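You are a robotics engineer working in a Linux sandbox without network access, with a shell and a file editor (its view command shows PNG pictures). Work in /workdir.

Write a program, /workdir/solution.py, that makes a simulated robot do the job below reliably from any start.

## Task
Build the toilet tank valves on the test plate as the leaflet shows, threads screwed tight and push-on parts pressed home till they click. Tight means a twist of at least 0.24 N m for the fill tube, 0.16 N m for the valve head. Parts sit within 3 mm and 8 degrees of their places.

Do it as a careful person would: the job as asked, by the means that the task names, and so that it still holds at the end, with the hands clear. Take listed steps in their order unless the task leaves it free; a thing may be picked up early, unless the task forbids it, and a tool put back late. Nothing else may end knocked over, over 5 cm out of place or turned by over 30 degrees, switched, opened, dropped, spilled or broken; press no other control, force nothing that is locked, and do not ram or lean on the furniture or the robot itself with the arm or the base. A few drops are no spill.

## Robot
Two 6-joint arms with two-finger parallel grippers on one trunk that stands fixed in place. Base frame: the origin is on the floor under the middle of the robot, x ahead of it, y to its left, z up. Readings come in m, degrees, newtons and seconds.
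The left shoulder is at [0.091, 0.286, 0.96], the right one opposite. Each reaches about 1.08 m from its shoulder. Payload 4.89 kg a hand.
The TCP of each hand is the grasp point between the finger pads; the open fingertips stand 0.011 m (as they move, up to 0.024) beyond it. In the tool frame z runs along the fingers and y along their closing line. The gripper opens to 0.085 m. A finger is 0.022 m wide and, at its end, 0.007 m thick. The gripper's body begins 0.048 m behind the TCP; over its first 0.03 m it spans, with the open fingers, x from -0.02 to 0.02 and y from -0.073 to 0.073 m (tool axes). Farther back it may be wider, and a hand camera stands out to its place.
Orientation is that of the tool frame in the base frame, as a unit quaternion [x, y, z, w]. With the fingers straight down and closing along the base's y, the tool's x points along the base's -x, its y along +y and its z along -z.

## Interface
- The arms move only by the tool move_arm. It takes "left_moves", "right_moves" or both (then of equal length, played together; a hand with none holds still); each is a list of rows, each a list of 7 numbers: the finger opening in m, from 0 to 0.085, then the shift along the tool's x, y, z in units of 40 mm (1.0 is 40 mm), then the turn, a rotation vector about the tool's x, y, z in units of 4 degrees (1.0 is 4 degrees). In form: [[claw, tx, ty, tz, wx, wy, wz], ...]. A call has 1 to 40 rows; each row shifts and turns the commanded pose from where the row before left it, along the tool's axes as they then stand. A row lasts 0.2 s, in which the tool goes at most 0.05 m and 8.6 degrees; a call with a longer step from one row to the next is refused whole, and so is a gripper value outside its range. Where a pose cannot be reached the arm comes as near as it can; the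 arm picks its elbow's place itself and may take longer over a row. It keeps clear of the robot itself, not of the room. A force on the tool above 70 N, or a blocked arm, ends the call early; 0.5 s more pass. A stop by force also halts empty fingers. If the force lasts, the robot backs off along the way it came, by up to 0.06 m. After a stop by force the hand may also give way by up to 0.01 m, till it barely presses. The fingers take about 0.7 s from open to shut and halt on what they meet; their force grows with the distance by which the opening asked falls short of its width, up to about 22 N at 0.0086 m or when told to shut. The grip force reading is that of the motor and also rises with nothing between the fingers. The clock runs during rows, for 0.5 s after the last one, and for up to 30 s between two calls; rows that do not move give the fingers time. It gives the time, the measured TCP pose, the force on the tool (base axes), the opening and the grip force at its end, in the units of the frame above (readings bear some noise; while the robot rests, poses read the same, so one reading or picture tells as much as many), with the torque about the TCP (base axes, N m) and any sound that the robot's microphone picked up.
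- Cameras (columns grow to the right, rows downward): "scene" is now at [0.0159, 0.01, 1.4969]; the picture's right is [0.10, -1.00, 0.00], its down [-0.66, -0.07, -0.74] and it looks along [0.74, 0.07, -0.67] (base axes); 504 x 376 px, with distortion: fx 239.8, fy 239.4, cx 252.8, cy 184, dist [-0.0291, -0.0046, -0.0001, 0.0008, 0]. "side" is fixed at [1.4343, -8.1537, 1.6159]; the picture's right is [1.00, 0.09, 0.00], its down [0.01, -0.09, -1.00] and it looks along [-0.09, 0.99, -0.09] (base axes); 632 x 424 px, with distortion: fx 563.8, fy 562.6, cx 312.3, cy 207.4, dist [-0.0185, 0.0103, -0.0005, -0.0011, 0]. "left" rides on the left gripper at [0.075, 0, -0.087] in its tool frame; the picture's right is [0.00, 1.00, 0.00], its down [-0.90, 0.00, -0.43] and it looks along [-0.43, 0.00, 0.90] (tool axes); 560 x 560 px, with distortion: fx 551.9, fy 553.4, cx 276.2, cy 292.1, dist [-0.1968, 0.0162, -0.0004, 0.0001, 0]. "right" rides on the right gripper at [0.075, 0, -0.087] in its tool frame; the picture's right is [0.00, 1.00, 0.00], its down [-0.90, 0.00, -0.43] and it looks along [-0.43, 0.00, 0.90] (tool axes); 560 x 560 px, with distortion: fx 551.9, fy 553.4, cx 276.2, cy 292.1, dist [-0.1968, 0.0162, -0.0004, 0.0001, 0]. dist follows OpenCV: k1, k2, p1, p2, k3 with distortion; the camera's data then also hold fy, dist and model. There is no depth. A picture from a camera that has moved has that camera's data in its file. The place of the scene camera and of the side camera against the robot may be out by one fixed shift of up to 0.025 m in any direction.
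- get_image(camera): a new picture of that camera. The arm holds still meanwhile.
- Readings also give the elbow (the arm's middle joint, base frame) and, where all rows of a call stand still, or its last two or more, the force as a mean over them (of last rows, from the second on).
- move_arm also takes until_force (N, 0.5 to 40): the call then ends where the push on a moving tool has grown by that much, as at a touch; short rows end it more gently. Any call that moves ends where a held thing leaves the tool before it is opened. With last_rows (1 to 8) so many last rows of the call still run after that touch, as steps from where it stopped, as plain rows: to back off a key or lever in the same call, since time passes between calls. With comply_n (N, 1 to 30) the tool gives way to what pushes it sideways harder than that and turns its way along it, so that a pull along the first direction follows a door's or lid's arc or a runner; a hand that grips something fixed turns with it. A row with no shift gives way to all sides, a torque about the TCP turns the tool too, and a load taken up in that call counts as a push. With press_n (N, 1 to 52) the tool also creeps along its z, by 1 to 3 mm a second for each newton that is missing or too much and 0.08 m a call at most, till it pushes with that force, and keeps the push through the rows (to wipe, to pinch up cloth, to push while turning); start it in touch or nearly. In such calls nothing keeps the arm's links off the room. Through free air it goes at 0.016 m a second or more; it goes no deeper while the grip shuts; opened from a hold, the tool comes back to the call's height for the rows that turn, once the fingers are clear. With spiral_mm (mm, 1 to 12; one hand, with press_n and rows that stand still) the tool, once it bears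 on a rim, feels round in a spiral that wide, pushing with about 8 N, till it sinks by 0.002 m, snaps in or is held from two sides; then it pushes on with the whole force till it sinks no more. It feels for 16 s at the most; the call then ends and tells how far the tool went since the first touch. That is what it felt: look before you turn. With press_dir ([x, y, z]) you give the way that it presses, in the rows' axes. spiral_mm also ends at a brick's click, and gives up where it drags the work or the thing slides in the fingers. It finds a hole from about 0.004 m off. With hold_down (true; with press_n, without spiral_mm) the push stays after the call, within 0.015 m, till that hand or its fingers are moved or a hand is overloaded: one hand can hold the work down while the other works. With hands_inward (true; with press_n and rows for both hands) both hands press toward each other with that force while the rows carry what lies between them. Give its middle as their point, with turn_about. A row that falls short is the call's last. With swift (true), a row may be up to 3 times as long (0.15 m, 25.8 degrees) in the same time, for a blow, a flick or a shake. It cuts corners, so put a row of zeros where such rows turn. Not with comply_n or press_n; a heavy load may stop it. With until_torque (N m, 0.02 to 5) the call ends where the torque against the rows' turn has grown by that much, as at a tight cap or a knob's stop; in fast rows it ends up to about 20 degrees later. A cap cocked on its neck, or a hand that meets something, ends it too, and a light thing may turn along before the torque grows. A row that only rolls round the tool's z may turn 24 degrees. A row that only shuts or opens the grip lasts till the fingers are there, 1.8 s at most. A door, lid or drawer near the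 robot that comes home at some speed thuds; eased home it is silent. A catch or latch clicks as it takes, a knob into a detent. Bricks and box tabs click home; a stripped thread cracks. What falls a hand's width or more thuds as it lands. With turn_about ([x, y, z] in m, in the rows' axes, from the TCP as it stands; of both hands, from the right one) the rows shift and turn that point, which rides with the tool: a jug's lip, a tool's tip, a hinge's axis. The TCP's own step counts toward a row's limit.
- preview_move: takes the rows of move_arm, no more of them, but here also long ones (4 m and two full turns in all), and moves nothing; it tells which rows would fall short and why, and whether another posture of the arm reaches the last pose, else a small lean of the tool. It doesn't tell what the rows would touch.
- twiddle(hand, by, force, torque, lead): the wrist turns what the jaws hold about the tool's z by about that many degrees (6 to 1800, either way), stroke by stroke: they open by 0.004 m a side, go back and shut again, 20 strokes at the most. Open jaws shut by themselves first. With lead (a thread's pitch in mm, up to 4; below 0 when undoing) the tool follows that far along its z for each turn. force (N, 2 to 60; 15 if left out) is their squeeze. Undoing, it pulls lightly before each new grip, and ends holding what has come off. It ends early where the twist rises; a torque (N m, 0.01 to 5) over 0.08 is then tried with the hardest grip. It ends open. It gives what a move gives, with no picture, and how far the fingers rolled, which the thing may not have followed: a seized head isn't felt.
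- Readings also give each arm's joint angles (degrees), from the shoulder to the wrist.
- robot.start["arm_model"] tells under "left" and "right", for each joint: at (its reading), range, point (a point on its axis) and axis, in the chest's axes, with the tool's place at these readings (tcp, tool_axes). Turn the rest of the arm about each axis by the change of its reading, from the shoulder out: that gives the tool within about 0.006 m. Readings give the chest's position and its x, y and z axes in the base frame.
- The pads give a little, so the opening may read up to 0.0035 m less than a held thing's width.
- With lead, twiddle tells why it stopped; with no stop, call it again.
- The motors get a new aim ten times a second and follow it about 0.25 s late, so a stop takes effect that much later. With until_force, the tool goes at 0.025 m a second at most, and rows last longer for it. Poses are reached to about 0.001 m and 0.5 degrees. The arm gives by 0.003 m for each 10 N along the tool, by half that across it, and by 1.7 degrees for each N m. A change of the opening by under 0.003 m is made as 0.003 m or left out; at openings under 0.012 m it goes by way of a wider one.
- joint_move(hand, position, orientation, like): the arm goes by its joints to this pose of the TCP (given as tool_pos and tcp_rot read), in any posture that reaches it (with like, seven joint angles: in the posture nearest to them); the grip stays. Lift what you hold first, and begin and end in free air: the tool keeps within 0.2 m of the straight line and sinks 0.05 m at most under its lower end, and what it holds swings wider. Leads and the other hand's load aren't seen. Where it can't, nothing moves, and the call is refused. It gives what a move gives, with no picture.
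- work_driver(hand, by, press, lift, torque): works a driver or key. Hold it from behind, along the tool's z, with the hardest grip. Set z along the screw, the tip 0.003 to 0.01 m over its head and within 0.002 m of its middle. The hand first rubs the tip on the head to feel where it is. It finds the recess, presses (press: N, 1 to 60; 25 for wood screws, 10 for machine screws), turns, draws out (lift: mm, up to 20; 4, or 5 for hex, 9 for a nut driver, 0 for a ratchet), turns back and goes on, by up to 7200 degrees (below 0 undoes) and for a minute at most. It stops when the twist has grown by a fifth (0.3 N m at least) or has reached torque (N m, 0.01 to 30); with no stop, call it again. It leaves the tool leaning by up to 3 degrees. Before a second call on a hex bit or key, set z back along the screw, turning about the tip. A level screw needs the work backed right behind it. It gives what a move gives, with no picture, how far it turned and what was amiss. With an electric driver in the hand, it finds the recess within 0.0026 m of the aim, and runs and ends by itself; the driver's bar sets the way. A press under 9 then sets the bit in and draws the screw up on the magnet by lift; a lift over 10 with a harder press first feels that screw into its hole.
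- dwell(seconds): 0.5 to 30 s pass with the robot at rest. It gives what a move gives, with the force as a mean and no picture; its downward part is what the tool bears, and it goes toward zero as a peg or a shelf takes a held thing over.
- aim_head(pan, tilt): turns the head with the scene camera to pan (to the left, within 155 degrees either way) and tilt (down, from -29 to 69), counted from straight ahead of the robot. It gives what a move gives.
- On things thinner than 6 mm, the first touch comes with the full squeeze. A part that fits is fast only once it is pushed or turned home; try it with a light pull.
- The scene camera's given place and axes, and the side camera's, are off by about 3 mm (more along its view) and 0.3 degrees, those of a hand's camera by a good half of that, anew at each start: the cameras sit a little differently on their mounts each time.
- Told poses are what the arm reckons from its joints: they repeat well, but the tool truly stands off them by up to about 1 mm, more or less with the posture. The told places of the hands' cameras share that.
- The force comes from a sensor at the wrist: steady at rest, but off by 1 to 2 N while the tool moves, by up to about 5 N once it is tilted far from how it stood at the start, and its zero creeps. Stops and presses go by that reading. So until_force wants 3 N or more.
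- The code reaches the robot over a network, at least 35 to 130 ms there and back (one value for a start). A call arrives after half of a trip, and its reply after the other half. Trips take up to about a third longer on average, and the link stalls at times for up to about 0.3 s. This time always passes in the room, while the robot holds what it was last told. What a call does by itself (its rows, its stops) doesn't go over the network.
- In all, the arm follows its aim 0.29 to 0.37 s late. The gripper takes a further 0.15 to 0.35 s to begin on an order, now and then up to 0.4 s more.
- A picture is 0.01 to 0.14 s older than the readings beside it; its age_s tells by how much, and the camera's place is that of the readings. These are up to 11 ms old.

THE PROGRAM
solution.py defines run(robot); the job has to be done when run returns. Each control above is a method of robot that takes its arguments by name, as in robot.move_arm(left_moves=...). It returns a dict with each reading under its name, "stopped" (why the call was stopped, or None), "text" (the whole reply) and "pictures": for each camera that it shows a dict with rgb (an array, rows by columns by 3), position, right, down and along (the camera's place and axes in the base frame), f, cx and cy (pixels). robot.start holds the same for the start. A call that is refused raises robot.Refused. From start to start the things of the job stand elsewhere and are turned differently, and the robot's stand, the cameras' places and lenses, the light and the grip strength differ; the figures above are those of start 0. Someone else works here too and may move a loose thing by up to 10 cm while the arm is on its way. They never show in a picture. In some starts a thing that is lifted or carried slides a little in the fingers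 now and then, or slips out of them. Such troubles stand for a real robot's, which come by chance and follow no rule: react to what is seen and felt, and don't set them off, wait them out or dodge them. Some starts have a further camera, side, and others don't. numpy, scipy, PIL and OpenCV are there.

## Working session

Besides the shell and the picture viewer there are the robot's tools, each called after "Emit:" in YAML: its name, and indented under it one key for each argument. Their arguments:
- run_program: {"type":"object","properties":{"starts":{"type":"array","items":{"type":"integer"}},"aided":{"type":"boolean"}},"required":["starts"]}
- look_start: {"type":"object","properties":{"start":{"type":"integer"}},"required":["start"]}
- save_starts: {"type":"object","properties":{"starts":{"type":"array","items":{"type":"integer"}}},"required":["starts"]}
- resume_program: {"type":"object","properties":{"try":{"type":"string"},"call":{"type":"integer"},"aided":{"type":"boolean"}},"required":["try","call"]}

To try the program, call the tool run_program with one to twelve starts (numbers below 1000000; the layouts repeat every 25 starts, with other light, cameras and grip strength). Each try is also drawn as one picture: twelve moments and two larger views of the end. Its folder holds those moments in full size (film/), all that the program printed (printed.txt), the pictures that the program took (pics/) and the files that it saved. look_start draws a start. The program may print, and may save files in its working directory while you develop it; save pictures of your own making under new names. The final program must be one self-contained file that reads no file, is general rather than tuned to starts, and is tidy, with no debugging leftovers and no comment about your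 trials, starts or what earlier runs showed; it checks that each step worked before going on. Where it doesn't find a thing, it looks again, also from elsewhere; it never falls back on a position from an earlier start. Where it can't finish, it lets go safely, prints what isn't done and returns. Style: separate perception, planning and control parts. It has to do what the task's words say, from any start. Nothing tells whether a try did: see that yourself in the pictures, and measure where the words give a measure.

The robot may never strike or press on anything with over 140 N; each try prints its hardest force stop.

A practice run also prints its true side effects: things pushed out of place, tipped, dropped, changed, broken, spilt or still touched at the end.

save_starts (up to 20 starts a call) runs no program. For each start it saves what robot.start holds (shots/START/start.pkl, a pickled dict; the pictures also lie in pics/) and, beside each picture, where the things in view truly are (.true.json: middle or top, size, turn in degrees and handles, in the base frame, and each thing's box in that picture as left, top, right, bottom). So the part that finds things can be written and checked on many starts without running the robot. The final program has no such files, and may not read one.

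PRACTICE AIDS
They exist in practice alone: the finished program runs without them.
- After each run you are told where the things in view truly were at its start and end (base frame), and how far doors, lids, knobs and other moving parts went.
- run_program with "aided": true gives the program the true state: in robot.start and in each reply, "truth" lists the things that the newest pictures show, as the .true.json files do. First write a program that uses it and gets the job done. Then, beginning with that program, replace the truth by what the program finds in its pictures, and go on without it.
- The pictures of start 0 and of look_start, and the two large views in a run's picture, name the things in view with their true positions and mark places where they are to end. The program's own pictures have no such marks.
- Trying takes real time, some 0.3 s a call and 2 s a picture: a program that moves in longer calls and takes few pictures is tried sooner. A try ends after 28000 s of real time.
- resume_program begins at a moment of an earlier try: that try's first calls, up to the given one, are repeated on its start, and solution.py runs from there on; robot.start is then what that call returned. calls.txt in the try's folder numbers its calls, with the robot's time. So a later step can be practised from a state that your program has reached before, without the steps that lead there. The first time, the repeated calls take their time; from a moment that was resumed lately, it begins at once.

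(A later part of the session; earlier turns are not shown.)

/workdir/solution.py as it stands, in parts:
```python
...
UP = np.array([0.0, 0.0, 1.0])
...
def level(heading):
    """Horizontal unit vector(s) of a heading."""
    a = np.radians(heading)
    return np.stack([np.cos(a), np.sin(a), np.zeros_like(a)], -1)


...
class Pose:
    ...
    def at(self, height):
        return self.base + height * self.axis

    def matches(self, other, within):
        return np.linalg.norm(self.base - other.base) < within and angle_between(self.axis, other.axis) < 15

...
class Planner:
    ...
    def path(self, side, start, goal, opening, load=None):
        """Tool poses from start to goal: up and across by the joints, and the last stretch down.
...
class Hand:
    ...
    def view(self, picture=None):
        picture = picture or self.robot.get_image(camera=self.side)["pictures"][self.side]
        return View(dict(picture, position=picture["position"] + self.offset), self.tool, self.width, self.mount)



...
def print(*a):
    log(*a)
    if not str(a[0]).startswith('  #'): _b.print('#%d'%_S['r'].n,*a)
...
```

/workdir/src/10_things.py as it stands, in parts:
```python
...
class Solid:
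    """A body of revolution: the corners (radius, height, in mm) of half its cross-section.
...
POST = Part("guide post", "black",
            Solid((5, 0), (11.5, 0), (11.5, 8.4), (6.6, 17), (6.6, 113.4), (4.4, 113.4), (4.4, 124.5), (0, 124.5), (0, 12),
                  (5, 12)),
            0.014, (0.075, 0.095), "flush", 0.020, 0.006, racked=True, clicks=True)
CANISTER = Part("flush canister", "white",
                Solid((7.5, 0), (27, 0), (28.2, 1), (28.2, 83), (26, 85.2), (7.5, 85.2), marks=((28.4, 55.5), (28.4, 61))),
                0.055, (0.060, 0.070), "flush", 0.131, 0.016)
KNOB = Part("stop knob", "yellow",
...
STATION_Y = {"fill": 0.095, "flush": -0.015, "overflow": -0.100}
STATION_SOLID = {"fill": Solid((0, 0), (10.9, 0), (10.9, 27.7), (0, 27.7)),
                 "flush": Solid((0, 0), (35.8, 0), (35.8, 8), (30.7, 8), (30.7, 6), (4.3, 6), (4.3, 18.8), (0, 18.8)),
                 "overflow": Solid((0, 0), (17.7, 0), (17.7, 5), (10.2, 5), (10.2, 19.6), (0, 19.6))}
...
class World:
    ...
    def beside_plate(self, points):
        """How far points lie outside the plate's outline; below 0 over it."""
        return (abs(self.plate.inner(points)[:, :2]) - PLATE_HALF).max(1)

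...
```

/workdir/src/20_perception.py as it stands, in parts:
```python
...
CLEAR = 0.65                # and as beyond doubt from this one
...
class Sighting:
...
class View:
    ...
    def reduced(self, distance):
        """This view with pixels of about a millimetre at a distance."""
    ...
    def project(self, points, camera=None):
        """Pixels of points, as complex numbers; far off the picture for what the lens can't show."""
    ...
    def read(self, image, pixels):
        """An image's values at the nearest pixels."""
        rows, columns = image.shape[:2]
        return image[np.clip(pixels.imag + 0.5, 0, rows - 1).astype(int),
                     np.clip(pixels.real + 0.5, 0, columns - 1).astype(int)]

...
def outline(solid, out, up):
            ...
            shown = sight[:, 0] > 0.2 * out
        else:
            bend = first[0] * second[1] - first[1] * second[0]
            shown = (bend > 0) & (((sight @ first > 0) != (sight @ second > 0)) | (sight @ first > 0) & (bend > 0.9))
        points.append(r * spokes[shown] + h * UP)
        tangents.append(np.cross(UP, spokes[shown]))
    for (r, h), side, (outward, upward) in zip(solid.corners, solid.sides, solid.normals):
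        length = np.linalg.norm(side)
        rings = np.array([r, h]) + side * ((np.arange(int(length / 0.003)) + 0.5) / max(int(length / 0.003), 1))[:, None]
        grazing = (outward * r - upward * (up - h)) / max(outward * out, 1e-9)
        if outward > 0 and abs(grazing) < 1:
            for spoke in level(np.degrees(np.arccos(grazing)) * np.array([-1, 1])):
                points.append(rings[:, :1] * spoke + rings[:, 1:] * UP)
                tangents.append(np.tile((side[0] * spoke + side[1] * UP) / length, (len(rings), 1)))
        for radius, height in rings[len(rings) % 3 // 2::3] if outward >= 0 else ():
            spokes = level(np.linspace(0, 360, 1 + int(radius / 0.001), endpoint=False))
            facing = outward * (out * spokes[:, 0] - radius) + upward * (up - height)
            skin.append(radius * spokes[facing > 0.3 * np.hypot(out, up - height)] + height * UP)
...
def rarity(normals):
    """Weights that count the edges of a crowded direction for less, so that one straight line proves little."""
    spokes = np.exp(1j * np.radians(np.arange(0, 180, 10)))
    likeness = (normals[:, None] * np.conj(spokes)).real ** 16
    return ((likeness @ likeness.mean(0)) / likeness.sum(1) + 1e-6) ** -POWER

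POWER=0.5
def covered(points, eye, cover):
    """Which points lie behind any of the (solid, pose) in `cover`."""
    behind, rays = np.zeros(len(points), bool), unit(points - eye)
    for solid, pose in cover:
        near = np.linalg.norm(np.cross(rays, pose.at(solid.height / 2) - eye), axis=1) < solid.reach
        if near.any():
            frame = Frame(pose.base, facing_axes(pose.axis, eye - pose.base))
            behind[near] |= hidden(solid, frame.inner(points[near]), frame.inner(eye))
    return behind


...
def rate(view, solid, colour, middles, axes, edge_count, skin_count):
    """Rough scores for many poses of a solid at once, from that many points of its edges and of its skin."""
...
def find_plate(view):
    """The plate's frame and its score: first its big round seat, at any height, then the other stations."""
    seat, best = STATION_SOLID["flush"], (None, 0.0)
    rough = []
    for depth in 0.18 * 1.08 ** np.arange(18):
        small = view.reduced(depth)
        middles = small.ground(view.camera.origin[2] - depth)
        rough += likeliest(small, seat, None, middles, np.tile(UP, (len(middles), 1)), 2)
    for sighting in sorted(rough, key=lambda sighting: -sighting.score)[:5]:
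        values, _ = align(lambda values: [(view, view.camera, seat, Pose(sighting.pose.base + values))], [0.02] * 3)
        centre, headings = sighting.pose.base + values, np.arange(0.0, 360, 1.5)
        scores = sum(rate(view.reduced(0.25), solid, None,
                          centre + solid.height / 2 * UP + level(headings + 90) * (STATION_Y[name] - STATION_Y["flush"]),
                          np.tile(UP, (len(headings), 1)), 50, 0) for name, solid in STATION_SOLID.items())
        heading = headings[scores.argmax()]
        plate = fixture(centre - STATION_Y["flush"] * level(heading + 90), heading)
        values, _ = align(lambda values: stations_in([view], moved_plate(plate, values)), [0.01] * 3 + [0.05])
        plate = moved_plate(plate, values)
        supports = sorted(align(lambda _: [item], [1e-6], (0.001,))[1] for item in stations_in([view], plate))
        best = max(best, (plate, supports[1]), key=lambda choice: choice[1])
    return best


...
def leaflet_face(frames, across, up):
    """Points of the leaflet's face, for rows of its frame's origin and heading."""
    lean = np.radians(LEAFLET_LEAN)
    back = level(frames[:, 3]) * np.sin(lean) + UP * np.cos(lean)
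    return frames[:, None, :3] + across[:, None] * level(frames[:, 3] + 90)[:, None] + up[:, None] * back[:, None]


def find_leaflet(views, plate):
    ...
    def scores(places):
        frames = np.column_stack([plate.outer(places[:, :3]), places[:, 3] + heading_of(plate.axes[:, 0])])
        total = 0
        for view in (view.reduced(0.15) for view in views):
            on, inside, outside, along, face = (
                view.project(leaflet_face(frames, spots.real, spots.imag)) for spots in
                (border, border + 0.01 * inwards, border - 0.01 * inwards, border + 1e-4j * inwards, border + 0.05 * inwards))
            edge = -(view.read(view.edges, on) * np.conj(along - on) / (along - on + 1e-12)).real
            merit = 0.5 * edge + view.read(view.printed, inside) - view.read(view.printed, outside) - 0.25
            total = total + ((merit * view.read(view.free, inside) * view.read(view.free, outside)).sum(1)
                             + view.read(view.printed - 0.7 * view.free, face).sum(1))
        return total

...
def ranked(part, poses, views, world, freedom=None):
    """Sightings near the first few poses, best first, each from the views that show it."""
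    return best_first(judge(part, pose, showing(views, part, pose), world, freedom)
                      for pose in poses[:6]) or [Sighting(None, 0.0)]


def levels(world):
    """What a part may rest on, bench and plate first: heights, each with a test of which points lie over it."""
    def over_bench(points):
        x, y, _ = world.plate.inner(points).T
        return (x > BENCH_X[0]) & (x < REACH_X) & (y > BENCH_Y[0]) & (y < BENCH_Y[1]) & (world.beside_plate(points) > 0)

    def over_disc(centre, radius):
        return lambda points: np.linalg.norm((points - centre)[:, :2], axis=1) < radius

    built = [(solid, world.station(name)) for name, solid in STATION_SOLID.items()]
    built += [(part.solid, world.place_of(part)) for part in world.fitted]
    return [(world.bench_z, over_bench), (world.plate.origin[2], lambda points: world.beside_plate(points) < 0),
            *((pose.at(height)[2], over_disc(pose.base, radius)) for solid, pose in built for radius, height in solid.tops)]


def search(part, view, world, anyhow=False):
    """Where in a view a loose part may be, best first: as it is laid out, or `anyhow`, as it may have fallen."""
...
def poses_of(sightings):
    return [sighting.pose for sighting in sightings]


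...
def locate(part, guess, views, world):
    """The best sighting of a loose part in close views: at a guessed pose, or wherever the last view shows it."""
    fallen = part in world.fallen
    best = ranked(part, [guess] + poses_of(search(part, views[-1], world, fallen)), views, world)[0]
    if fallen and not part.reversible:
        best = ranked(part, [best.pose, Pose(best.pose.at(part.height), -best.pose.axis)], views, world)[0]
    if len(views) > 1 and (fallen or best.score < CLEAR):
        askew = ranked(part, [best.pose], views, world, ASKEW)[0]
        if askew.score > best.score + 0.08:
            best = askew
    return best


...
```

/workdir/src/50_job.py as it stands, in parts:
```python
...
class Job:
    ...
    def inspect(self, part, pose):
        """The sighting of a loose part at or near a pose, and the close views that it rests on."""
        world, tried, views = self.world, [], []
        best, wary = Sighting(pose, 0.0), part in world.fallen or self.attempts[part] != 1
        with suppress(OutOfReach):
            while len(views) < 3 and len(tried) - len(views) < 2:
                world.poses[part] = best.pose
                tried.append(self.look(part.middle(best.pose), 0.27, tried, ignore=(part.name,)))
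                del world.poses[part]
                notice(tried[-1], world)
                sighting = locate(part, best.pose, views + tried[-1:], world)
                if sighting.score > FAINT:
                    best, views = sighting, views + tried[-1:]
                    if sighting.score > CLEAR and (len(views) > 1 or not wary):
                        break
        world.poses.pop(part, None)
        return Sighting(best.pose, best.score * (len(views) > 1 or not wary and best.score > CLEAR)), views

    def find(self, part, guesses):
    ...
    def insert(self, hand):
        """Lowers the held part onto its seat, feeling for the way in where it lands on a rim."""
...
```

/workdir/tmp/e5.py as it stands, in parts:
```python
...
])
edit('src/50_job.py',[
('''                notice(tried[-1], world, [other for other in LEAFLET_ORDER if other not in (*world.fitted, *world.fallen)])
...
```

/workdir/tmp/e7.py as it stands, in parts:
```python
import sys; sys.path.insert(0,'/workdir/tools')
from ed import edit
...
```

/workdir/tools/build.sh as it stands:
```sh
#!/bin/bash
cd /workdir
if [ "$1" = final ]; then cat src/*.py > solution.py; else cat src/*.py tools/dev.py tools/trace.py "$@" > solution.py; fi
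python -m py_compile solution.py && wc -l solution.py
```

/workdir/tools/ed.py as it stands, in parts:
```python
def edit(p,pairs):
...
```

```bash
cd /workdir && cat tools/ed.py tools/dev.py tools/trace.py tools/stage_flip.py && awk 'length > 120 {print FILENAME": "FNR": "length}' src/*.py
```

```text
def edit(p,pairs):
    p='/workdir/'+p
    s=open(p).read()
    for a,b in pairs:
        if isinstance(a,tuple):
            assert s.count(a[0])==1,(p,a,s.count(a[0]))
            i=s.index(a[0]); j=s.index(a[1],i) if a[1] else len(s); s=s[:i]+b+s[j:]
        else:
            assert s.count(a)==1,(p,a,s.count(a)); s=s.replace(a,b)
    open(p,'w').write(s)
import pickle as _pk, time as _time
class Spy:
    """logs calls, keeps the truth"""
    def __init__(s,robot,quiet=False):
        s._r=robot; s.start=robot.start; s.Refused=robot.Refused; s.truth={}; s.last=robot.start; s.n=0; s.quiet=quiet; s.tag=''
        s._tr(robot.start)
    def _tr(s,r):
        s.now={t['name']:t for t in r.get('truth',[])}; s.truth.update(s.now)
    def __getattr__(s,name):
        def call(**kw):
            s.n+=1
            r=getattr(s._r,name)(**kw)
            if name=='get_image':
                s._tr(r)
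                p=dict(r['pictures'][kw['camera']]); rgb=p.pop('rgb')
                cv2.imwrite('v%03d.png'%s.n,rgb[...,::-1])
                _pk.dump({'pic':p,'side':kw['camera'],'read':{k:v for k,v in s.last.items() if k not in('pictures','truth','text')},'truth':s.now,'tag':s.tag},open('v%03d.pkl'%s.n,'wb'))
                return r
            if 'time' not in r: return r
            s.last=r
            side=kw.get('hand') or ('left' if 'left_moves' in kw else 'right')
            extra=[l for l in r['text'].split('\n') if not l.startswith(('time','left_','right_','chest','head pan','left joints','right joints','stopped')) and l!=r['stopped']]
            opts={k:v for k,v in kw.items() if not k.endswith('_moves') and k not in('hand','press_dir')}
            if (not s.quiet or opts or r['stopped'] or extra) and (s.quiet!=2 or name=='twiddle' or extra or (r['stopped'] and 'until_force' not in kw)):
                print('  #%d %.0fs'%(s.n,r['time']),side[0],len(kw.get(side+'_moves',[])),opts or '',r[side+'_tool_pos'],'F',r[side+'_ft_force'],'Tz',r[side+'_torque'][2],'w',r[side+'_width'],r[side+'_gripper_force'],(r['stopped'] or '').replace('the force on the tool changed by as much as was asked','FORCE').replace('stopped in ','').split('; the commanded')[0][:160],extra or '')
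            return r
        return call
def true_pose(t,part):
    c=np.array(t['centre'],float); tl=np.radians(t['tilt']); ax=level(float(t['yaw']))*np.sin(tl)+UP*np.cos(tl)
    if t['tilt']<1: c[2]=t['foot_top_z'][0]+part.height/2
    return Pose(c-ax*part.height/2,ax)
def true_world(T):
    p=np.array(T['guide post']['centre']); o=np.array(T['overflow tube']['centre'])
    hd=T['guide post']['yaw']+90; rack=fixture([p[0],p[1],0.74],hd)
    w=World(fixture(rack.outer([-0.05,-0.32,0.026]),hd),rack)
    w.leaflet=fixture(w.plate.outer([0.24,-0.1,-0.026]),hd)
    w.surveyed=True
    for part in LEAFLET_ORDER: w.poses[part]=true_pose(T[part.name],part)
    return w

# ---- dev tracing
import builtins as _b, traceback as _tb, sys as _sys
np.set_printoptions(suppress=True,linewidth=250,precision=1)
_LOG=open('log.txt','w'); _S={}
def log(*a): _b.print(*a,file=_LOG,flush=True)
def print(*a):
    log(*a)
    if not str(a[0]).startswith('  #'): _b.print('#%d'%_S['r'].n,*a)
def _terr(part,pose):
    t=_S['r'].now.get(part.name)
    if t is None or pose is None: return ''
    return 'err %s tilt %s'%((pose.at(part.height/2)-t['centre'])*1e3,t['tilt'])
def _wrap(obj,name,before=None,after=None):
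    d=globals() if obj is None else None
    f=d[name] if d else getattr(obj,name)
    def g(*a,**k):
        if before: before(*a,**k)
        r=f(*a,**k)
        if after: after(r,*a,**k)
        return r
    if d: d[name]=g
    else: setattr(obj,name,g)
def _tag(t): _S['r'].tag=t
_wrap(Job,'find_fixture',lambda j:_tag('search'))
_wrap(Job,'calibrate',lambda j,s:_tag('plate'),lambda r,j,s:_tag('survey'))
_wrap(None,'find_plate',None,lambda r,v:log('find_plate %.2f'%r[1],None if r[0] is None else r[0].origin*1e3))
_wrap(None,'calibrate',None,lambda r,*a:log('calibrate %.2f'%r[2],r[0].origin*1e3,'%.2f'%heading_of(r[0].axes[:,0]),r[1].origin*1e3))
def _chart(r,vs,w):
    log('chart leaflet',w.leaflet and w.plate.inner(w.leaflet.origin)*1e3,'rack',w.rack is not None)
    for p in LEAFLET_ORDER:
        t=_S['r'].truth.get(p.name)
        if p not in w.poses: print('CHART missing',p.name)
        elif t and np.linalg.norm(w.poses[p].at(p.height/2)-t['centre'])>0.008: print('CHART wrong',p.name)
_wrap(None,'chart',None,_chart)
_wrap(Job,'find',lambda j,p,n:(_tag('close '+p.name),log('== find',p.name,'#%d'%_S['r'].n)),lambda r,j,p,n:log(' found',len(r),'views score %.2f'%refine(p,j.world.poses[p],r,others(j.world,p)).score,j.world.plate.inner(j.world.poses[p].base)*1e3,j.world.poses[p].axis*100,_terr(p,j.world.poses[p])))
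_wrap(Job,'take',lambda j,p,t,v:(_tag('hover '+p.name),log(' take',t.side,'tilt %d h %.0f x %.0f d %.0f'%(t.grasp.tilt,t.grasp.height*1e3,t.grasp.across*1e3,t.grasp.depth*1e3),'open %.0f'%(t.opening*1e3),'spot',t.spot and (j.world.plate.inner(t.spot.base)*1e3,t.spot.axis*100),'cost %.1f'%t.cost)))
_wrap(Job,'check_hold',lambda j,h:_tag(('over ' if _S.get('ins') else 'lifted ')+h.part.name))
_wrap(Job,'bring',lambda j,h,*a:_S.update(ins=1),lambda *a:_S.update(ins=0))
_wrap(Job,'insert',None,lambda r,j,h:log(' inserted',(h.tool.carry(h.hold).base-j.world.place_of(h.part).base)*1e3))
_wrap(Job,"free_hand",lambda j:_S.update(ins=0))
_wrap(None,'locate',None,lambda r,p,g,vs,w:log(' locate %.2f'%r.score,len(vs),r.pose and (w.plate.inner(r.pose.base)*1e3,r.pose.axis*100),_terr(p,r.pose)))
_wrap(None,'held_pose',None,lambda r,p,h,v:log(' held %.2f'%r.score,'moved',(r.pose.base-h.base)*1e3,'%.1f'%angle_between(r.pose.axis,h.axis),_terr(p,v.tool.carry(r.pose))))
_wrap(Job,'sits',lambda j,p:_tag('fitted '+p.name))
_wrap(Job,'push_home',lambda j,p:print('PUSH from top',p.name))
_wrap(None,'seated_pose',None,lambda r,p,vs,w:log(' seated %.2f'%r.score,None if r.pose is None else (r.pose.base-w.place_of(p).base)*1e3,_terr(p,r.pose)))
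def _press(h,f,rows=5,**k):
    if 'spiral_mm' in k:
        w=h.planner.world; log('SPIRAL',h.part.name,(h.tool.carry(h.hold).base-w.place_of(h.part).base)*1e3)
_wrap(Hand,'press',_press)
def _notice0(v,w): _S['n']=dict(w.poses)
def _notice1(r,v,w):
    for p in w.poses:
        if w.poses.get(p) is not _S['n'].get(p): (print if p.apart(w.poses[p],_S['n'][p])>0.008 else log)('NOTICE',p.name,w.plate.inner(w.poses[p].base)*1e3,_S['n'].get(p) and w.plate.inner(_S['n'][p].base)*1e3,_terr(p,w.poses[p]))
_wrap(None,'notice',_notice0,_notice1)
_run=run
def run(robot):
    _S['r']=Spy(robot,True)
    try: _run(_S['r'])
    except Exception: print(_tb.format_exc()[-900:])
    print('END %.0fs'%_S['r'].last['time'])

# ---- staged: parts are first laid on their sides or upside down
_flipped=set(); _carry=Job.carry
def _relay(P,part,way):
    pose=P.world.poses[part]; loose=grasps(part,'inverted' if way=='inverted' else pose.way,False); holds=[g.hold(part) for g in loose]
    takes=P.takes(part,pose,holds); best=None
    for spot in P.free_spots(part,way):
        puts=P.takes(part,spot,holds)
        for side in SIDES:
            c=takes[side][0]+puts[side][0]+[g.cost for g in loose]; i=int(c.argmin())
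            if np.isfinite(c[i]) and (best is None or c[i]<best.cost): best=Transfer(side,loose[i],open_width(part),takes[side][1][i],spot,c[i])
    return best
def _staged(j,part,near):
    if part not in _flipped and part not in (FILL_TUBE,):
        _flipped.add(part)
        for way in ('lying','inverted')[:1 if part.slender else 2]:
            views=j.find(part,j.guesses(part,near)); t=_relay(j.planner,part,way)
            if t is None: print('STAGE no way to lay',part.name,way); break
            j.put_down(j.take(part,t,views),t.spot); j.world.fallen.add(part); log('STAGED',part.name,way)
        near=j.world.poses.pop(part).base
    return _carry(j,part,near)
Job.carry=_staged
src/10_things.py: 112: 123
src/10_things.py: 116: 123
src/20_perception.py: 204: 121
src/20_perception.py: 398: 121
src/20_perception.py: 449: 126
src/20_perception.py: 524: 124
```

```bash
cd /workdir && cp -r src tmp/src_v3 && cat > tmp/e40.py <<'EOF'
import sys; sys.path.insert(0,'/workdir/tools')
from ed import edit
edit('src/10_things.py',[
("""            Solid((5, 0), (11.5, 0), (11.5, 8.4), (6.6, 17), (6.6, 113.4), (4.4, 113.4), (4.4, 124.5), (0, 124.5), (0, 12),
                  (5, 12)),""",
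"""            Solid((5, 0), (11.5, 0), (11.5, 8.4), (6.6, 17), (6.6, 113.4), (4.4, 113.4), (4.4, 124.5), (0, 124.5),
                  (0, 12), (5, 12)),"""),
("""                Solid((7.5, 0), (27, 0), (28.2, 1), (28.2, 83), (26, 85.2), (7.5, 85.2), marks=((28.4, 55.5), (28.4, 61))),""",
"""                Solid((7.5, 0), (27, 0), (28.2, 1), (28.2, 83), (26, 85.2), (7.5, 85.2),
                      marks=((28.4, 55.5), (28.4, 61))),"""),
])
edit('src/20_perception.py',[
("""** -POWER

POWER=0.5
def covered""","""** -0.5


def covered"""),
("""        rings = np.array([r, h]) + side * ((np.arange(int(length / 0.003)) + 0.5) / max(int(length / 0.003), 1))[:, None]
""","""        count = int(length / 0.003)
        rings = np.array([r, h]) + side * (np.arange(count)[:, None] + 0.5) / max(count, 1)
"""),
("""        scores = sum(rate(view.reduced(0.25), solid, None,
                          centre + solid.height / 2 * UP + level(headings + 90) * (STATION_Y[name] - STATION_Y["flush"]),
                          np.tile(UP, (len(headings), 1)), 50, 0) for name, solid in STATION_SOLID.items())
""","""        along, upright = level(headings + 90), np.tile(UP, (len(headings), 1))
        scores = sum(rate(view.reduced(0.25), solid, None,
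                          centre + solid.height / 2 * UP + along * (STATION_Y[name] - STATION_Y["flush"]),
                          upright, 50, 0) for name, solid in STATION_SOLID.items())
"""),
("""            on, inside, outside, along, face = (
                view.project(leaflet_face(frames, spots.real, spots.imag)) for spots in
                (border, border + 0.01 * inwards, border - 0.01 * inwards, border + 1e-4j * inwards, border + 0.05 * inwards))
""","""            on, inside, outside, along, face = (
                view.project(leaflet_face(frames, spots.real, spots.imag))
                for spots in (border + by * inwards for by in (0, 0.01, -0.01, 1e-4j, 0.05)))
"""),
("""    return [(world.bench_z, over_bench), (world.plate.origin[2], lambda points: world.beside_plate(points) < 0),
            *((pose.at(height)[2], over_disc(pose.base, radius)) for solid, pose in built for radius, height in solid.tops)]
""","""    tops = [(pose.at(height)[2], over_disc(pose.base, radius))
            for solid, pose in built for radius, height in solid.tops]
    return [(world.bench_z, over_bench), (world.plate.origin[2], lambda points: world.beside_plate(points) < 0), *tops]
"""),
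("""    best = ranked(part, [guess] + poses_of(search(part, views[-1], world, fallen)), views, world)[0]
""","""    best = max(ranked(part, [guess] + poses_of(search(part, views[-1], world, fallen)), views, world),
               key=lambda sighting: sighting.score + 0.15 * sighting.pose.matches(guess, 0.006))
"""),
])
edit('src/50_job.py',[
("""        return Sighting(best.pose, best.score * (len(views) > 1 or not wary and best.score > CLEAR)), views
""","""        confirmed = len(views) > 1 or (best.score > CLEAR and not wary)
        return Sighting(best.pose, best.score if confirmed else 0.0), views
"""),
])
EOF
python tmp/e40.py && awk 'length > 120 {print FILENAME": "FNR": "length}' src/*.py; tools/build.sh final; python - <<'EOF'
import ast,re
s=open('/workdir/solution.py').read()
t=ast.parse(s)
names=set()
for n in ast.walk(t):
    if isinstance(n,(ast.FunctionDef,ast.ClassDef)): names.add(n.name)
    if isinstance(n,ast.Name) and isinstance(n.ctx,ast.Store): names.add(n.id)
    if isinstance(n,ast.Attribute) and isinstance(n.ctx,ast.Store): names.add(n.attr)
    if isinstance(n,ast.arg): names.add(n.arg)
    if isinstance(n,ast.alias): names.add(n.asname or n.name)
for n in sorted(names):
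    if len(re.findall(r'\b%s\b'%re.escape(n),s))<2: print('unused',n)
EOF
grep -n -B2 -A2 "^# =====" solution.py | head -80; tools/build.sh
```

```text
2002 solution.py
116-
117-
118:# ======================================================================================
119-# The things
120:# ======================================================================================
121-
122-class Solid:
--
310-
311-
312:# ======================================================================================
313-# Perception
314:# ======================================================================================
315-
316-# Ranges of hue (degrees), saturation and brightness; the last says whether the bench's teal is ruled out.
--
973-    return best
974-
975:# ======================================================================================
976-# Planning
977:# ======================================================================================
978-
979-ROW_SHIFT, ROW_TURN = 0.036, 7.5
--
1492-
1493-
1494:# ======================================================================================
1495-# Control
1496:# ======================================================================================
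1497-
1498-class Hand:
--
1607-
1608-
1609:# ======================================================================================
1610-# The job
1611:# ======================================================================================
1612-
1613-ATTEMPTS = 10               # carries that one part may take
2102 solution.py
```

```bash
cd /workdir && echo >> src/20_perception.py && tools/build.sh
```

```text
2103 solution.py
```

Emit:
run_program:
  starts: [25,26,27,28,29,30,31,32,33,34,35,36]

```text
start 25: the program ran to its end; ended at 863 s after 304 calls; force stops 0; side effects: none; picture: runs/022_start25/film.png
truly, at the start (base frame, m): shank gasket middle [0.69, -0.226, 0.745], turned -102.0 degrees; float cup middle [1.028, 0.078, 0.764], turned -172.0 degrees; valve seal middle [0.768, 0.26, 0.746], turned -27.0 degrees; flush seal middle [0.762, -0.331, 0.745], turned -142.0 degrees; flush canister middle [0.694, -0.071, 0.782], turned -165.0 degrees; fill tube middle [0.698, 0.077, 0.756], turned 96.0 degrees; valve head middle [0.782, 0.364, 0.753], turned 69.0 degrees; valve cap middle [1.011, 0.235, 0.751], turned -167.0 degrees; guide post middle [0.92, 0.25, 0.81], turned -90.0 degrees; stop knob middle [0.772, -0.055, 0.749], turned 127.0 degrees; overflow tube middle [0.92, 0.18, 0.808], turned -90.0 degrees
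truly, at the end (base frame, m): shank gasket middle [0.869, 0.025, 0.771], turned -66.0 degrees; float cup middle [0.87, 0.024, 0.812], turned -178.0 degrees; valve seal middle [0.87, 0.024, 0.927], turned -50.0 degrees; flush seal middle [0.87, -0.085, 0.777], turned -112.0 degrees; flush canister middle [0.87, -0.085, 0.825], turned -167.0 degrees; fill tube middle [0.87, 0.025, 0.843], turned 145.0 degrees; valve head middle [0.87, 0.025, 0.912], turned 47.0 degrees; valve cap middle [0.87, 0.025, 0.928], turned -143.0 degrees; guide post middle [0.87, -0.085, 0.835], turned -87.0 degrees; stop knob middle [0.87, -0.085, 0.895], turned 123.0 degrees; overflow tube middle [0.87, -0.17, 0.832], turned -130.0 degrees
#54 shank gasket: it left the fingers
#145 valve seal: it left the fingers
#238 flush canister: it is no longer where it was
#304 END 863s

start 26: the program ran to its end; ended at 829 s after 277 calls; force stops 0; side effects: none; picture: runs/022_start26/film.png
truly, at the start (base frame, m): shank gasket middle [0.706, 0.108, 0.745], turned -75.0 degrees; float cup middle [0.745, 0.243, 0.764], turned -99.0 degrees; valve seal middle [0.615, 0.069, 0.746], turned 75.0 degrees; flush seal middle [0.851, -0.262, 0.745], turned -79.0 degrees; flush canister middle [0.694, 0.001, 0.782], turned -39.0 degrees; fill tube middle [0.658, 0.385, 0.756], turned 72.0 degrees; valve head middle [0.765, 0.337, 0.753], turned 125.0 degrees; valve cap middle [0.997, 0.368, 0.751], turned -49.0 degrees; guide post middle [0.87, 0.3, 0.81], turned -90.0 degrees; stop knob middle [0.657, -0.301, 0.749], turned 162.0 degrees; overflow tube middle [0.87, 0.23, 0.808], turned -90.0 degrees
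truly, at the end (base frame, m): shank gasket middle [0.819, 0.074, 0.771], turned -69.0 degrees; float cup middle [0.819, 0.075, 0.812], turned -117.0 degrees; valve seal middle [0.82, 0.074, 0.927], turned 75.0 degrees; flush seal middle [0.82, -0.035, 0.777], turned -56.0 degrees; flush canister middle [0.82, -0.035, 0.825], turned -45.0 degrees; fill tube middle [0.82, 0.075, 0.843], turned 151.0 degrees; valve head middle [0.82, 0.075, 0.912], turned 102.0 degrees; valve cap middle [0.82, 0.075, 0.928], turned -68.0 degrees; guide post middle [0.82, -0.035, 0.835], turned 122.0 degrees; stop knob middle [0.82, -0.035, 0.895], turned -179.0 degrees; overflow tube middle [0.82, -0.12, 0.832], turned -115.0 degrees
#277 END 829s

start 27: the program ran to its end; ended at 772 s after 277 calls; force stops 0; side effects: none; picture: runs/022_start27/film.png
truly, at the start (base frame, m): shank gasket middle [0.766, 0.112, 0.745], turned -22.0 degrees; float cup middle [0.685, -0.031, 0.764], turned 39.0 degrees; valve seal middle [0.704, 0.088, 0.746], turned -170.0 degrees; flush seal middle [0.649, -0.345, 0.745], turned 41.0 degrees; flush canister middle [0.946, -0.105, 0.782], turned 168.0 degrees; fill tube middle [0.743, 0.312, 0.756], turned 47.0 degrees; valve head middle [0.639, 0.085, 0.753], turned -41.0 degrees; valve cap middle [0.691, 0.198, 0.751], turned -98.0 degrees; guide post middle [0.87, 0.2, 0.81], turned -90.0 degrees; stop knob middle [0.971, -0.366, 0.749], turned -9.0 degrees; overflow tube middle [0.87, 0.13, 0.808], turned -90.0 degrees
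truly, at the end (base frame, m): shank gasket middle [0.82, -0.025, 0.771], turned -34.0 degrees; float cup middle [0.82, -0.024, 0.812], turned 28.0 degrees; valve seal middle [0.82, -0.025, 0.927], turned 179.0 degrees; flush seal middle [0.82, -0.134, 0.777], turned 71.0 degrees; flush canister middle [0.821, -0.135, 0.825], turned 150.0 degrees; fill tube middle [0.82, -0.025, 0.843], turned 143.0 degrees; valve head middle [0.82, -0.025, 0.912], turned -53.0 degrees; valve cap middle [0.82, -0.025, 0.928], turned -116.0 degrees; guide post middle [0.82, -0.135, 0.835], turned -125.0 degrees; stop knob middle [0.82, -0.135, 0.895], turned 9.0 degrees; overflow tube middle [0.82, -0.22, 0.832], turned -120.0 degrees
#52 shank gasket: it left the fingers
#277 END 772s

start 28: the program ran to its end; ended at 770 s after 272 calls; force stops 0; side effects: none; picture: runs/022_start28/film.png
truly, at the start (base frame, m): shank gasket middle [0.699, 0.322, 0.745], turned -113.0 degrees; float cup middle [0.43, 0.48, 0.764], turned -165.0 degrees; valve seal middle [0.381, 0.599, 0.746], turned 70.0 degrees; flush seal middle [0.525, 0.384, 0.745], turned -143.0 degrees; flush canister middle [0.779, 0.112, 0.782], turned 75.0 degrees; fill tube middle [0.545, 0.532, 0.756], turned 19.0 degrees; valve head middle [0.462, 0.632, 0.753], turned 125.0 degrees; valve cap middle [0.714, 0.612, 0.751], turned -27.0 degrees; guide post middle [0.544, 0.686, 0.81], turned -45.0 degrees; stop knob middle [0.949, 0.294, 0.749], turned 130.0 degrees; overflow tube middle [0.594, 0.636, 0.808], turned -45.0 degrees
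truly, at the end (base frame, m): shank gasket middle [0.668, 0.491, 0.771], turned -112.0 degrees; float cup middle [0.667, 0.491, 0.812], turned -170.0 degrees; flush seal middle [0.745, 0.414, 0.777], turned -141.0 degrees; flush canister middle [0.746, 0.414, 0.825], turned 100.0 degrees; fill tube middle [0.668, 0.491, 0.843], turned -174.0 degrees; valve head middle [0.668, 0.491, 0.912], turned 103.0 degrees; valve cap middle [0.668, 0.491, 0.928], turned -41.0 degrees; guide post middle [0.746, 0.414, 0.835], turned -57.0 degrees; stop knob middle [0.746, 0.414, 0.895], turned 140.0 degrees; overflow tube middle [0.806, 0.354, 0.832], turned -75.0 degrees
#272 END 770s

start 29: the program ran to its end; ended at 862 s after 306 calls; force stops 0; side effects: none; picture: runs/022_start29/film.png
truly, at the start (base frame, m): shank gasket middle [0.817, 0.425, 0.745], turned -166.0 degrees; float cup middle [0.729, 0.12, 0.764], turned 60.0 degrees; valve seal middle [0.688, 0.289, 0.746], turned -60.0 degrees; flush seal middle [0.833, -0.318, 0.745], turned -11.0 degrees; flush canister middle [0.749, -0.087, 0.782], turned 17.0 degrees; fill tube middle [0.985, 0.122, 0.756], turned -90.0 degrees; valve head middle [0.688, -0.003, 0.753], turned -86.0 degrees; valve cap middle [1.027, 0.397, 0.751], turned -61.0 degrees; guide post middle [0.92, 0.25, 0.81], turned -90.0 degrees; stop knob middle [0.756, -0.272, 0.749], turned -140.0 degrees; overflow tube middle [0.92, 0.18, 0.808], turned -90.0 degrees
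truly, at the end (base frame, m): float cup middle [0.87, 0.026, 0.812], turned 50.0 degrees; flush seal middle [0.87, -0.085, 0.777], turned 14.0 degrees; flush canister middle [0.871, -0.085, 0.825], turned 11.0 degrees; fill tube middle [0.87, 0.025, 0.843], turned 64.0 degrees; valve head middle [0.87, 0.025, 0.912], turned -76.0 degrees; valve cap middle [0.87, 0.025, 0.928], turned -85.0 degrees; guide post middle [0.87, -0.085, 0.835], turned -96.0 degrees; stop knob middle [0.87, -0.085, 0.895], turned -121.0 degrees; overflow tube middle [0.87, -0.17, 0.832], turned -132.0 degrees
#55 shank gasket: it left the fingers
#306 END 862s

start 30: the program ran to its end; ended at 825 s after 282 calls; force stops 0; side effects: none; picture: runs/022_start30/film.png
truly, at the start (base frame, m): shank gasket middle [0.7, 0.372, 0.745], turned -130.0 degrees; float cup middle [0.799, 0.348, 0.764], turned 48.0 degrees; valve seal middle [0.802, 0.138, 0.746], turned 156.0 degrees; flush seal middle [0.708, -0.111, 0.745], turned 75.0 degrees; flush canister middle [0.758, 0.028, 0.782], turned 176.0 degrees; fill tube middle [0.69, 0.152, 0.756], turned 109.0 degrees; valve head middle [1.026, 0.4, 0.753], turned -14.0 degrees; valve cap middle [0.837, 0.233, 0.751], turned -152.0 degrees; guide post middle [0.92, 0.25, 0.81], turned -90.0 degrees; stop knob middle [0.984, -0.15, 0.749], turned 157.0 degrees; overflow tube middle [0.92, 0.18, 0.808], turned -90.0 degrees
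truly, at the end (base frame, m): shank gasket middle [0.87, 0.026, 0.771], turned -163.0 degrees; float cup middle [0.87, 0.026, 0.812], turned 9.0 degrees; valve seal middle [0.87, 0.026, 0.927], turned 150.0 degrees; flush seal middle [0.87, -0.084, 0.777], turned 86.0 degrees; flush canister middle [0.871, -0.085, 0.825], turned 163.0 degrees; fill tube middle [0.87, 0.025, 0.843], turned 157.0 degrees; valve head middle [0.87, 0.025, 0.912], turned -28.0 degrees; valve cap middle [0.87, 0.025, 0.928], turned -166.0 degrees; guide post middle [0.87, -0.085, 0.835], turned -93.0 degrees; stop knob middle [0.87, -0.085, 0.895], turned 162.0 degrees; overflow tube middle [0.87, -0.17, 0.832], turned -126.0 degrees
#55 shank gasket: it left the fingers
#282 END 825s

start 31: the program ran to its end; ended at 824 s after 282 calls; force stops 0; side effects: none; picture: runs/022_start31/film.png
truly, at the start (base frame, m): shank gasket middle [0.674, -0.055, 0.745], turned 23.0 degrees; float cup middle [0.937, -0.032, 0.764], turned -166.0 degrees; valve seal middle [0.732, -0.036, 0.746], turned 78.0 degrees; flush seal middle [0.68, -0.353, 0.745], turned -98.0 degrees; flush canister middle [0.92, -0.128, 0.782], turned -129.0 degrees; fill tube middle [0.73, 0.351, 0.756], turned 130.0 degrees; valve head middle [0.683, 0.048, 0.753], turned 141.0 degrees; valve cap middle [1.053, 0.2, 0.751], turned 173.0 degrees; guide post middle [0.87, 0.25, 0.81], turned -90.0 degrees; stop knob middle [0.682, -0.135, 0.749], turned -115.0 degrees; overflow tube middle [0.87, 0.18, 0.808], turned -90.0 degrees
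truly, at the end (base frame, m): shank gasket middle [0.82, 0.025, 0.771], turned 36.0 degrees; float cup middle [0.82, 0.025, 0.812], turned -115.0 degrees; valve seal middle [0.819, 0.025, 0.927], turned 72.0 degrees; flush seal middle [0.82, -0.085, 0.777], turned -68.0 degrees; flush canister middle [0.819, -0.085, 0.825], turned -130.0 degrees; fill tube middle [0.82, 0.025, 0.843], turned 146.0 degrees; valve head middle [0.82, 0.025, 0.912], turned 144.0 degrees; valve cap middle [0.82, 0.025, 0.928], turned 166.0 degrees; guide post middle [0.82, -0.085, 0.835], turned -102.0 degrees; stop knob middle [0.82, -0.085, 0.895], turned -115.0 degrees; overflow tube middle [0.82, -0.17, 0.832], turned -114.0 degrees
#54 shank gasket: it left the fingers
#282 END 824s

start 32: the program ran to its end; ended at 897 s after 311 calls; force stops 0; side effects: none; picture: runs/022_start32/film.png
truly, at the start (base frame, m): shank gasket middle [0.693, 0.348, 0.745], turned -128.0 degrees; float cup middle [0.706, 0.226, 0.764], turned -90.0 degrees; valve seal middle [0.945, 0.052, 0.746], turned 126.0 degrees; flush seal middle [0.778, -0.307, 0.745], turned -28.0 degrees; flush canister middle [0.916, -0.055, 0.782], turned 174.0 degrees; fill tube middle [0.821, 0.104, 0.756], turned -91.0 degrees; valve head middle [0.652, -0.054, 0.753], turned -50.0 degrees; valve cap middle [0.685, 0.035, 0.751], turned -62.0 degrees; guide post middle [0.87, 0.25, 0.81], turned -90.0 degrees; stop knob middle [0.918, -0.353, 0.749], turned -75.0 degrees; overflow tube middle [0.87, 0.18, 0.808], turned -90.0 degrees
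truly, at the end (base frame, m): shank gasket middle [0.82, 0.025, 0.771], turned -152.0 degrees; float cup middle [0.819, 0.025, 0.812], turned -111.0 degrees; valve seal middle [0.82, 0.025, 0.927], turned 126.0 degrees; flush seal middle [0.82, -0.086, 0.777], turned -5.0 degrees; flush canister middle [0.82, -0.086, 0.825], turned 144.0 degrees; fill tube middle [0.82, 0.025, 0.843], turned -19.0 degrees; valve head middle [0.82, 0.025, 0.912], turned -34.0 degrees; valve cap middle [0.82, 0.025, 0.928], turned -38.0 degrees; guide post middle [0.82, -0.085, 0.835], turned -108.0 degrees; stop knob middle [0.82, -0.085, 0.895], turned -58.0 degrees; overflow tube middle [0.82, -0.17, 0.832], turned -114.0 degrees
#176 valve cap: it left the fingers
#311 END 897s

start 33: the program ran to its end; ended at 845 s after 297 calls; force stops 0; side effects: none; picture: runs/022_start33/film.png
truly, at the start (base frame, m): shank gasket middle [0.781, 0.301, 0.745], turned 12.0 degrees; float cup middle [0.645, -0.006, 0.764], turned 53.0 degrees; valve seal middle [0.72, 0.237, 0.746], turned 151.0 degrees; flush seal middle [0.677, -0.237, 0.745], turned 95.0 degrees; flush canister middle [0.945, -0.031, 0.782], turned 143.0 degrees; fill tube middle [0.88, 0.15, 0.756], turned 160.0 degrees; valve head middle [0.708, 0.32, 0.753], turned -88.0 degrees; valve cap middle [0.696, 0.462, 0.751], turned 104.0 degrees; guide post middle [0.87, 0.3, 0.81], turned -90.0 degrees; stop knob middle [0.794, -0.237, 0.749], turned 23.0 degrees; overflow tube middle [0.87, 0.23, 0.808], turned -90.0 degrees
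truly, at the end (base frame, m): shank gasket middle [0.82, 0.075, 0.771], turned -3.0 degrees; float cup middle [0.82, 0.075, 0.812], turned 49.0 degrees; flush seal middle [0.82, -0.035, 0.777], turned 114.0 degrees; flush canister middle [0.82, -0.034, 0.825], turned 137.0 degrees; fill tube middle [0.82, 0.075, 0.843], turned 40.0 degrees; valve head middle [0.82, 0.075, 0.912], turned -110.0 degrees; valve cap middle [0.82, 0.075, 0.928], turned 70.0 degrees; guide post middle [0.82, -0.035, 0.835], turned -115.0 degrees; stop knob middle [0.82, -0.035, 0.895], turned 35.0 degrees; overflow tube middle [0.82, -0.12, 0.832], turned -115.0 degrees
#53 shank gasket: it left the fingers
#297 END 845s

start 34: the program ran to its end; ended at 7 s after 1 calls; force stops 0; side effects: none; picture: runs/022_start34/film.png
truly, at the start (base frame, m): shank gasket middle [0.69, -0.221, 0.745], turned -127.0 degrees; float cup middle [0.699, 0.352, 0.764], turned -94.0 degrees; valve seal middle [0.689, -0.161, 0.746], turned -105.0 degrees; flush seal middle [0.692, -0.318, 0.745], turned -153.0 degrees; flush canister middle [0.932, -0.358, 0.782], turned 169.0 degrees; fill tube middle [0.688, -0.054, 0.756], turned -70.0 degrees; valve head middle [0.672, 0.068, 0.753], turned 14.0 degrees; valve cap middle [0.744, 0.271, 0.751], turned 78.0 degrees; guide post middle [0.87, 0.15, 0.81], turned -90.0 degrees; stop knob middle [0.773, -0.434, 0.749], turned 168.0 degrees; overflow tube middle [0.87, 0.08, 0.808], turned -90.0 degrees
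truly, at the end (base frame, m): shank gasket middle [0.69, -0.221, 0.745], turned -127.0 degrees; float cup middle [0.699, 0.352, 0.764], turned -94.0 degrees; valve seal middle [0.689, -0.161, 0.746], turned -105.0 degrees; flush seal middle [0.692, -0.318, 0.745], turned -153.0 degrees; flush canister middle [0.932, -0.358, 0.782], turned 169.0 degrees; fill tube middle [0.688, -0.054, 0.756], turned -70.0 degrees; valve head middle [0.672, 0.068, 0.753], turned 14.0 degrees; valve cap middle [0.744, 0.271, 0.751], turned 78.0 degrees; guide post middle [0.87, 0.15, 0.81], turned -90.0 degrees; stop knob middle [0.773, -0.434, 0.749], turned 168.0 degrees; overflow tube middle [0.87, 0.08, 0.808], turned -90.0 degrees
#0 Stopped: no free way for the left hand.
#0 Not fitted: shank gasket, fill tube, float cup, valve head, valve seal, valve cap, flush seal, guide post, flush canister, stop knob, overflow tube.
#1 END 7s

start 35: the program ran to its end; ended at 889 s after 310 calls; force stops 0; side effects: none; picture: runs/022_start35/film.png
truly, at the start (base frame, m): shank gasket middle [0.84, 0.193, 0.745], turned -136.0 degrees; float cup middle [0.688, -0.069, 0.764], turned -135.0 degrees; valve seal middle [0.832, 0.131, 0.746], turned 159.0 degrees; flush seal middle [0.792, -0.31, 0.745], turned 3.0 degrees; flush canister middle [0.694, -0.212, 0.782], turned 56.0 degrees; fill tube middle [0.756, 0.345, 0.756], turned 80.0 degrees; valve head middle [0.729, 0.075, 0.753], turned 49.0 degrees; valve cap middle [0.755, 0.226, 0.751], turned 98.0 degrees; guide post middle [0.92, 0.25, 0.81], turned -90.0 degrees; stop knob middle [0.786, -0.11, 0.749], turned -178.0 degrees; overflow tube middle [0.92, 0.18, 0.808], turned -90.0 degrees
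truly, at the end (base frame, m): shank gasket middle [0.87, 0.024, 0.771], turned -30.0 degrees; float cup middle [0.871, 0.025, 0.812], turned -123.0 degrees; valve seal middle [0.869, 0.025, 0.927], turned -168.0 degrees; flush seal middle [0.87, -0.086, 0.777], turned 26.0 degrees; flush canister middle [0.871, -0.085, 0.825], turned 63.0 degrees; fill tube middle [0.87, 0.025, 0.843], turned 152.0 degrees; valve head middle [0.87, 0.025, 0.912], turned 55.0 degrees; valve cap middle [0.87, 0.025, 0.928], turned 87.0 degrees; guide post middle [0.87, -0.085, 0.835], turned -90.0 degrees; stop knob middle [0.87, -0.085, 0.895], turned -172.0 degrees; overflow tube middle [0.87, -0.17, 0.832], turned -127.0 degrees
#44 shank gasket: it is no longer where it was
#65 shank gasket: it left the fingers
#310 END 889s

start 36: the program ran to its end; ended at 956 s after 314 calls; force stops 0; side effects: none; picture: runs/022_start36/film.png
truly, at the start (base frame, m): shank gasket middle [0.733, 0.101, 0.745], turned -117.0 degrees; float cup middle [0.996, 0.022, 0.764], turned 42.0 degrees; valve seal middle [0.824, 0.092, 0.746], turned -112.0 degrees; flush seal middle [0.747, -0.036, 0.745], turned 59.0 degrees; flush canister middle [0.946, -0.365, 0.782], turned 38.0 degrees; fill tube middle [0.723, 0.203, 0.756], turned -168.0 degrees; valve head middle [0.732, 0.351, 0.753], turned -100.0 degrees; valve cap middle [0.849, 0.279, 0.751], turned -159.0 degrees; guide post middle [0.92, 0.2, 0.81], turned -90.0 degrees; stop knob middle [0.879, -0.506, 0.749], turned -168.0 degrees; overflow tube middle [0.92, 0.13, 0.808], turned -90.0 degrees
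truly, at the end (base frame, m): shank gasket middle [0.871, -0.025, 0.771], turned -130.0 degrees; float cup middle [0.87, -0.026, 0.812], turned 40.0 degrees; valve seal middle [0.87, -0.026, 0.927], turned -118.0 degrees; flush seal middle [0.87, -0.136, 0.777], turned 60.0 degrees; flush canister middle [0.87, -0.135, 0.825], turned 56.0 degrees; fill tube middle [0.87, -0.025, 0.843], turned -96.0 degrees; valve head middle [0.87, -0.025, 0.912], turned -120.0 degrees; valve cap middle [0.87, -0.025, 0.928], turned -179.0 degrees; guide post middle [0.87, -0.135, 0.835], turned 39.0 degrees; stop knob middle [0.87, -0.135, 0.895], turned -140.0 degrees; overflow tube middle [0.87, -0.22, 0.832], turned -112.0 degrees
#204 guide post: it left the fingers
#314 END 956s
```

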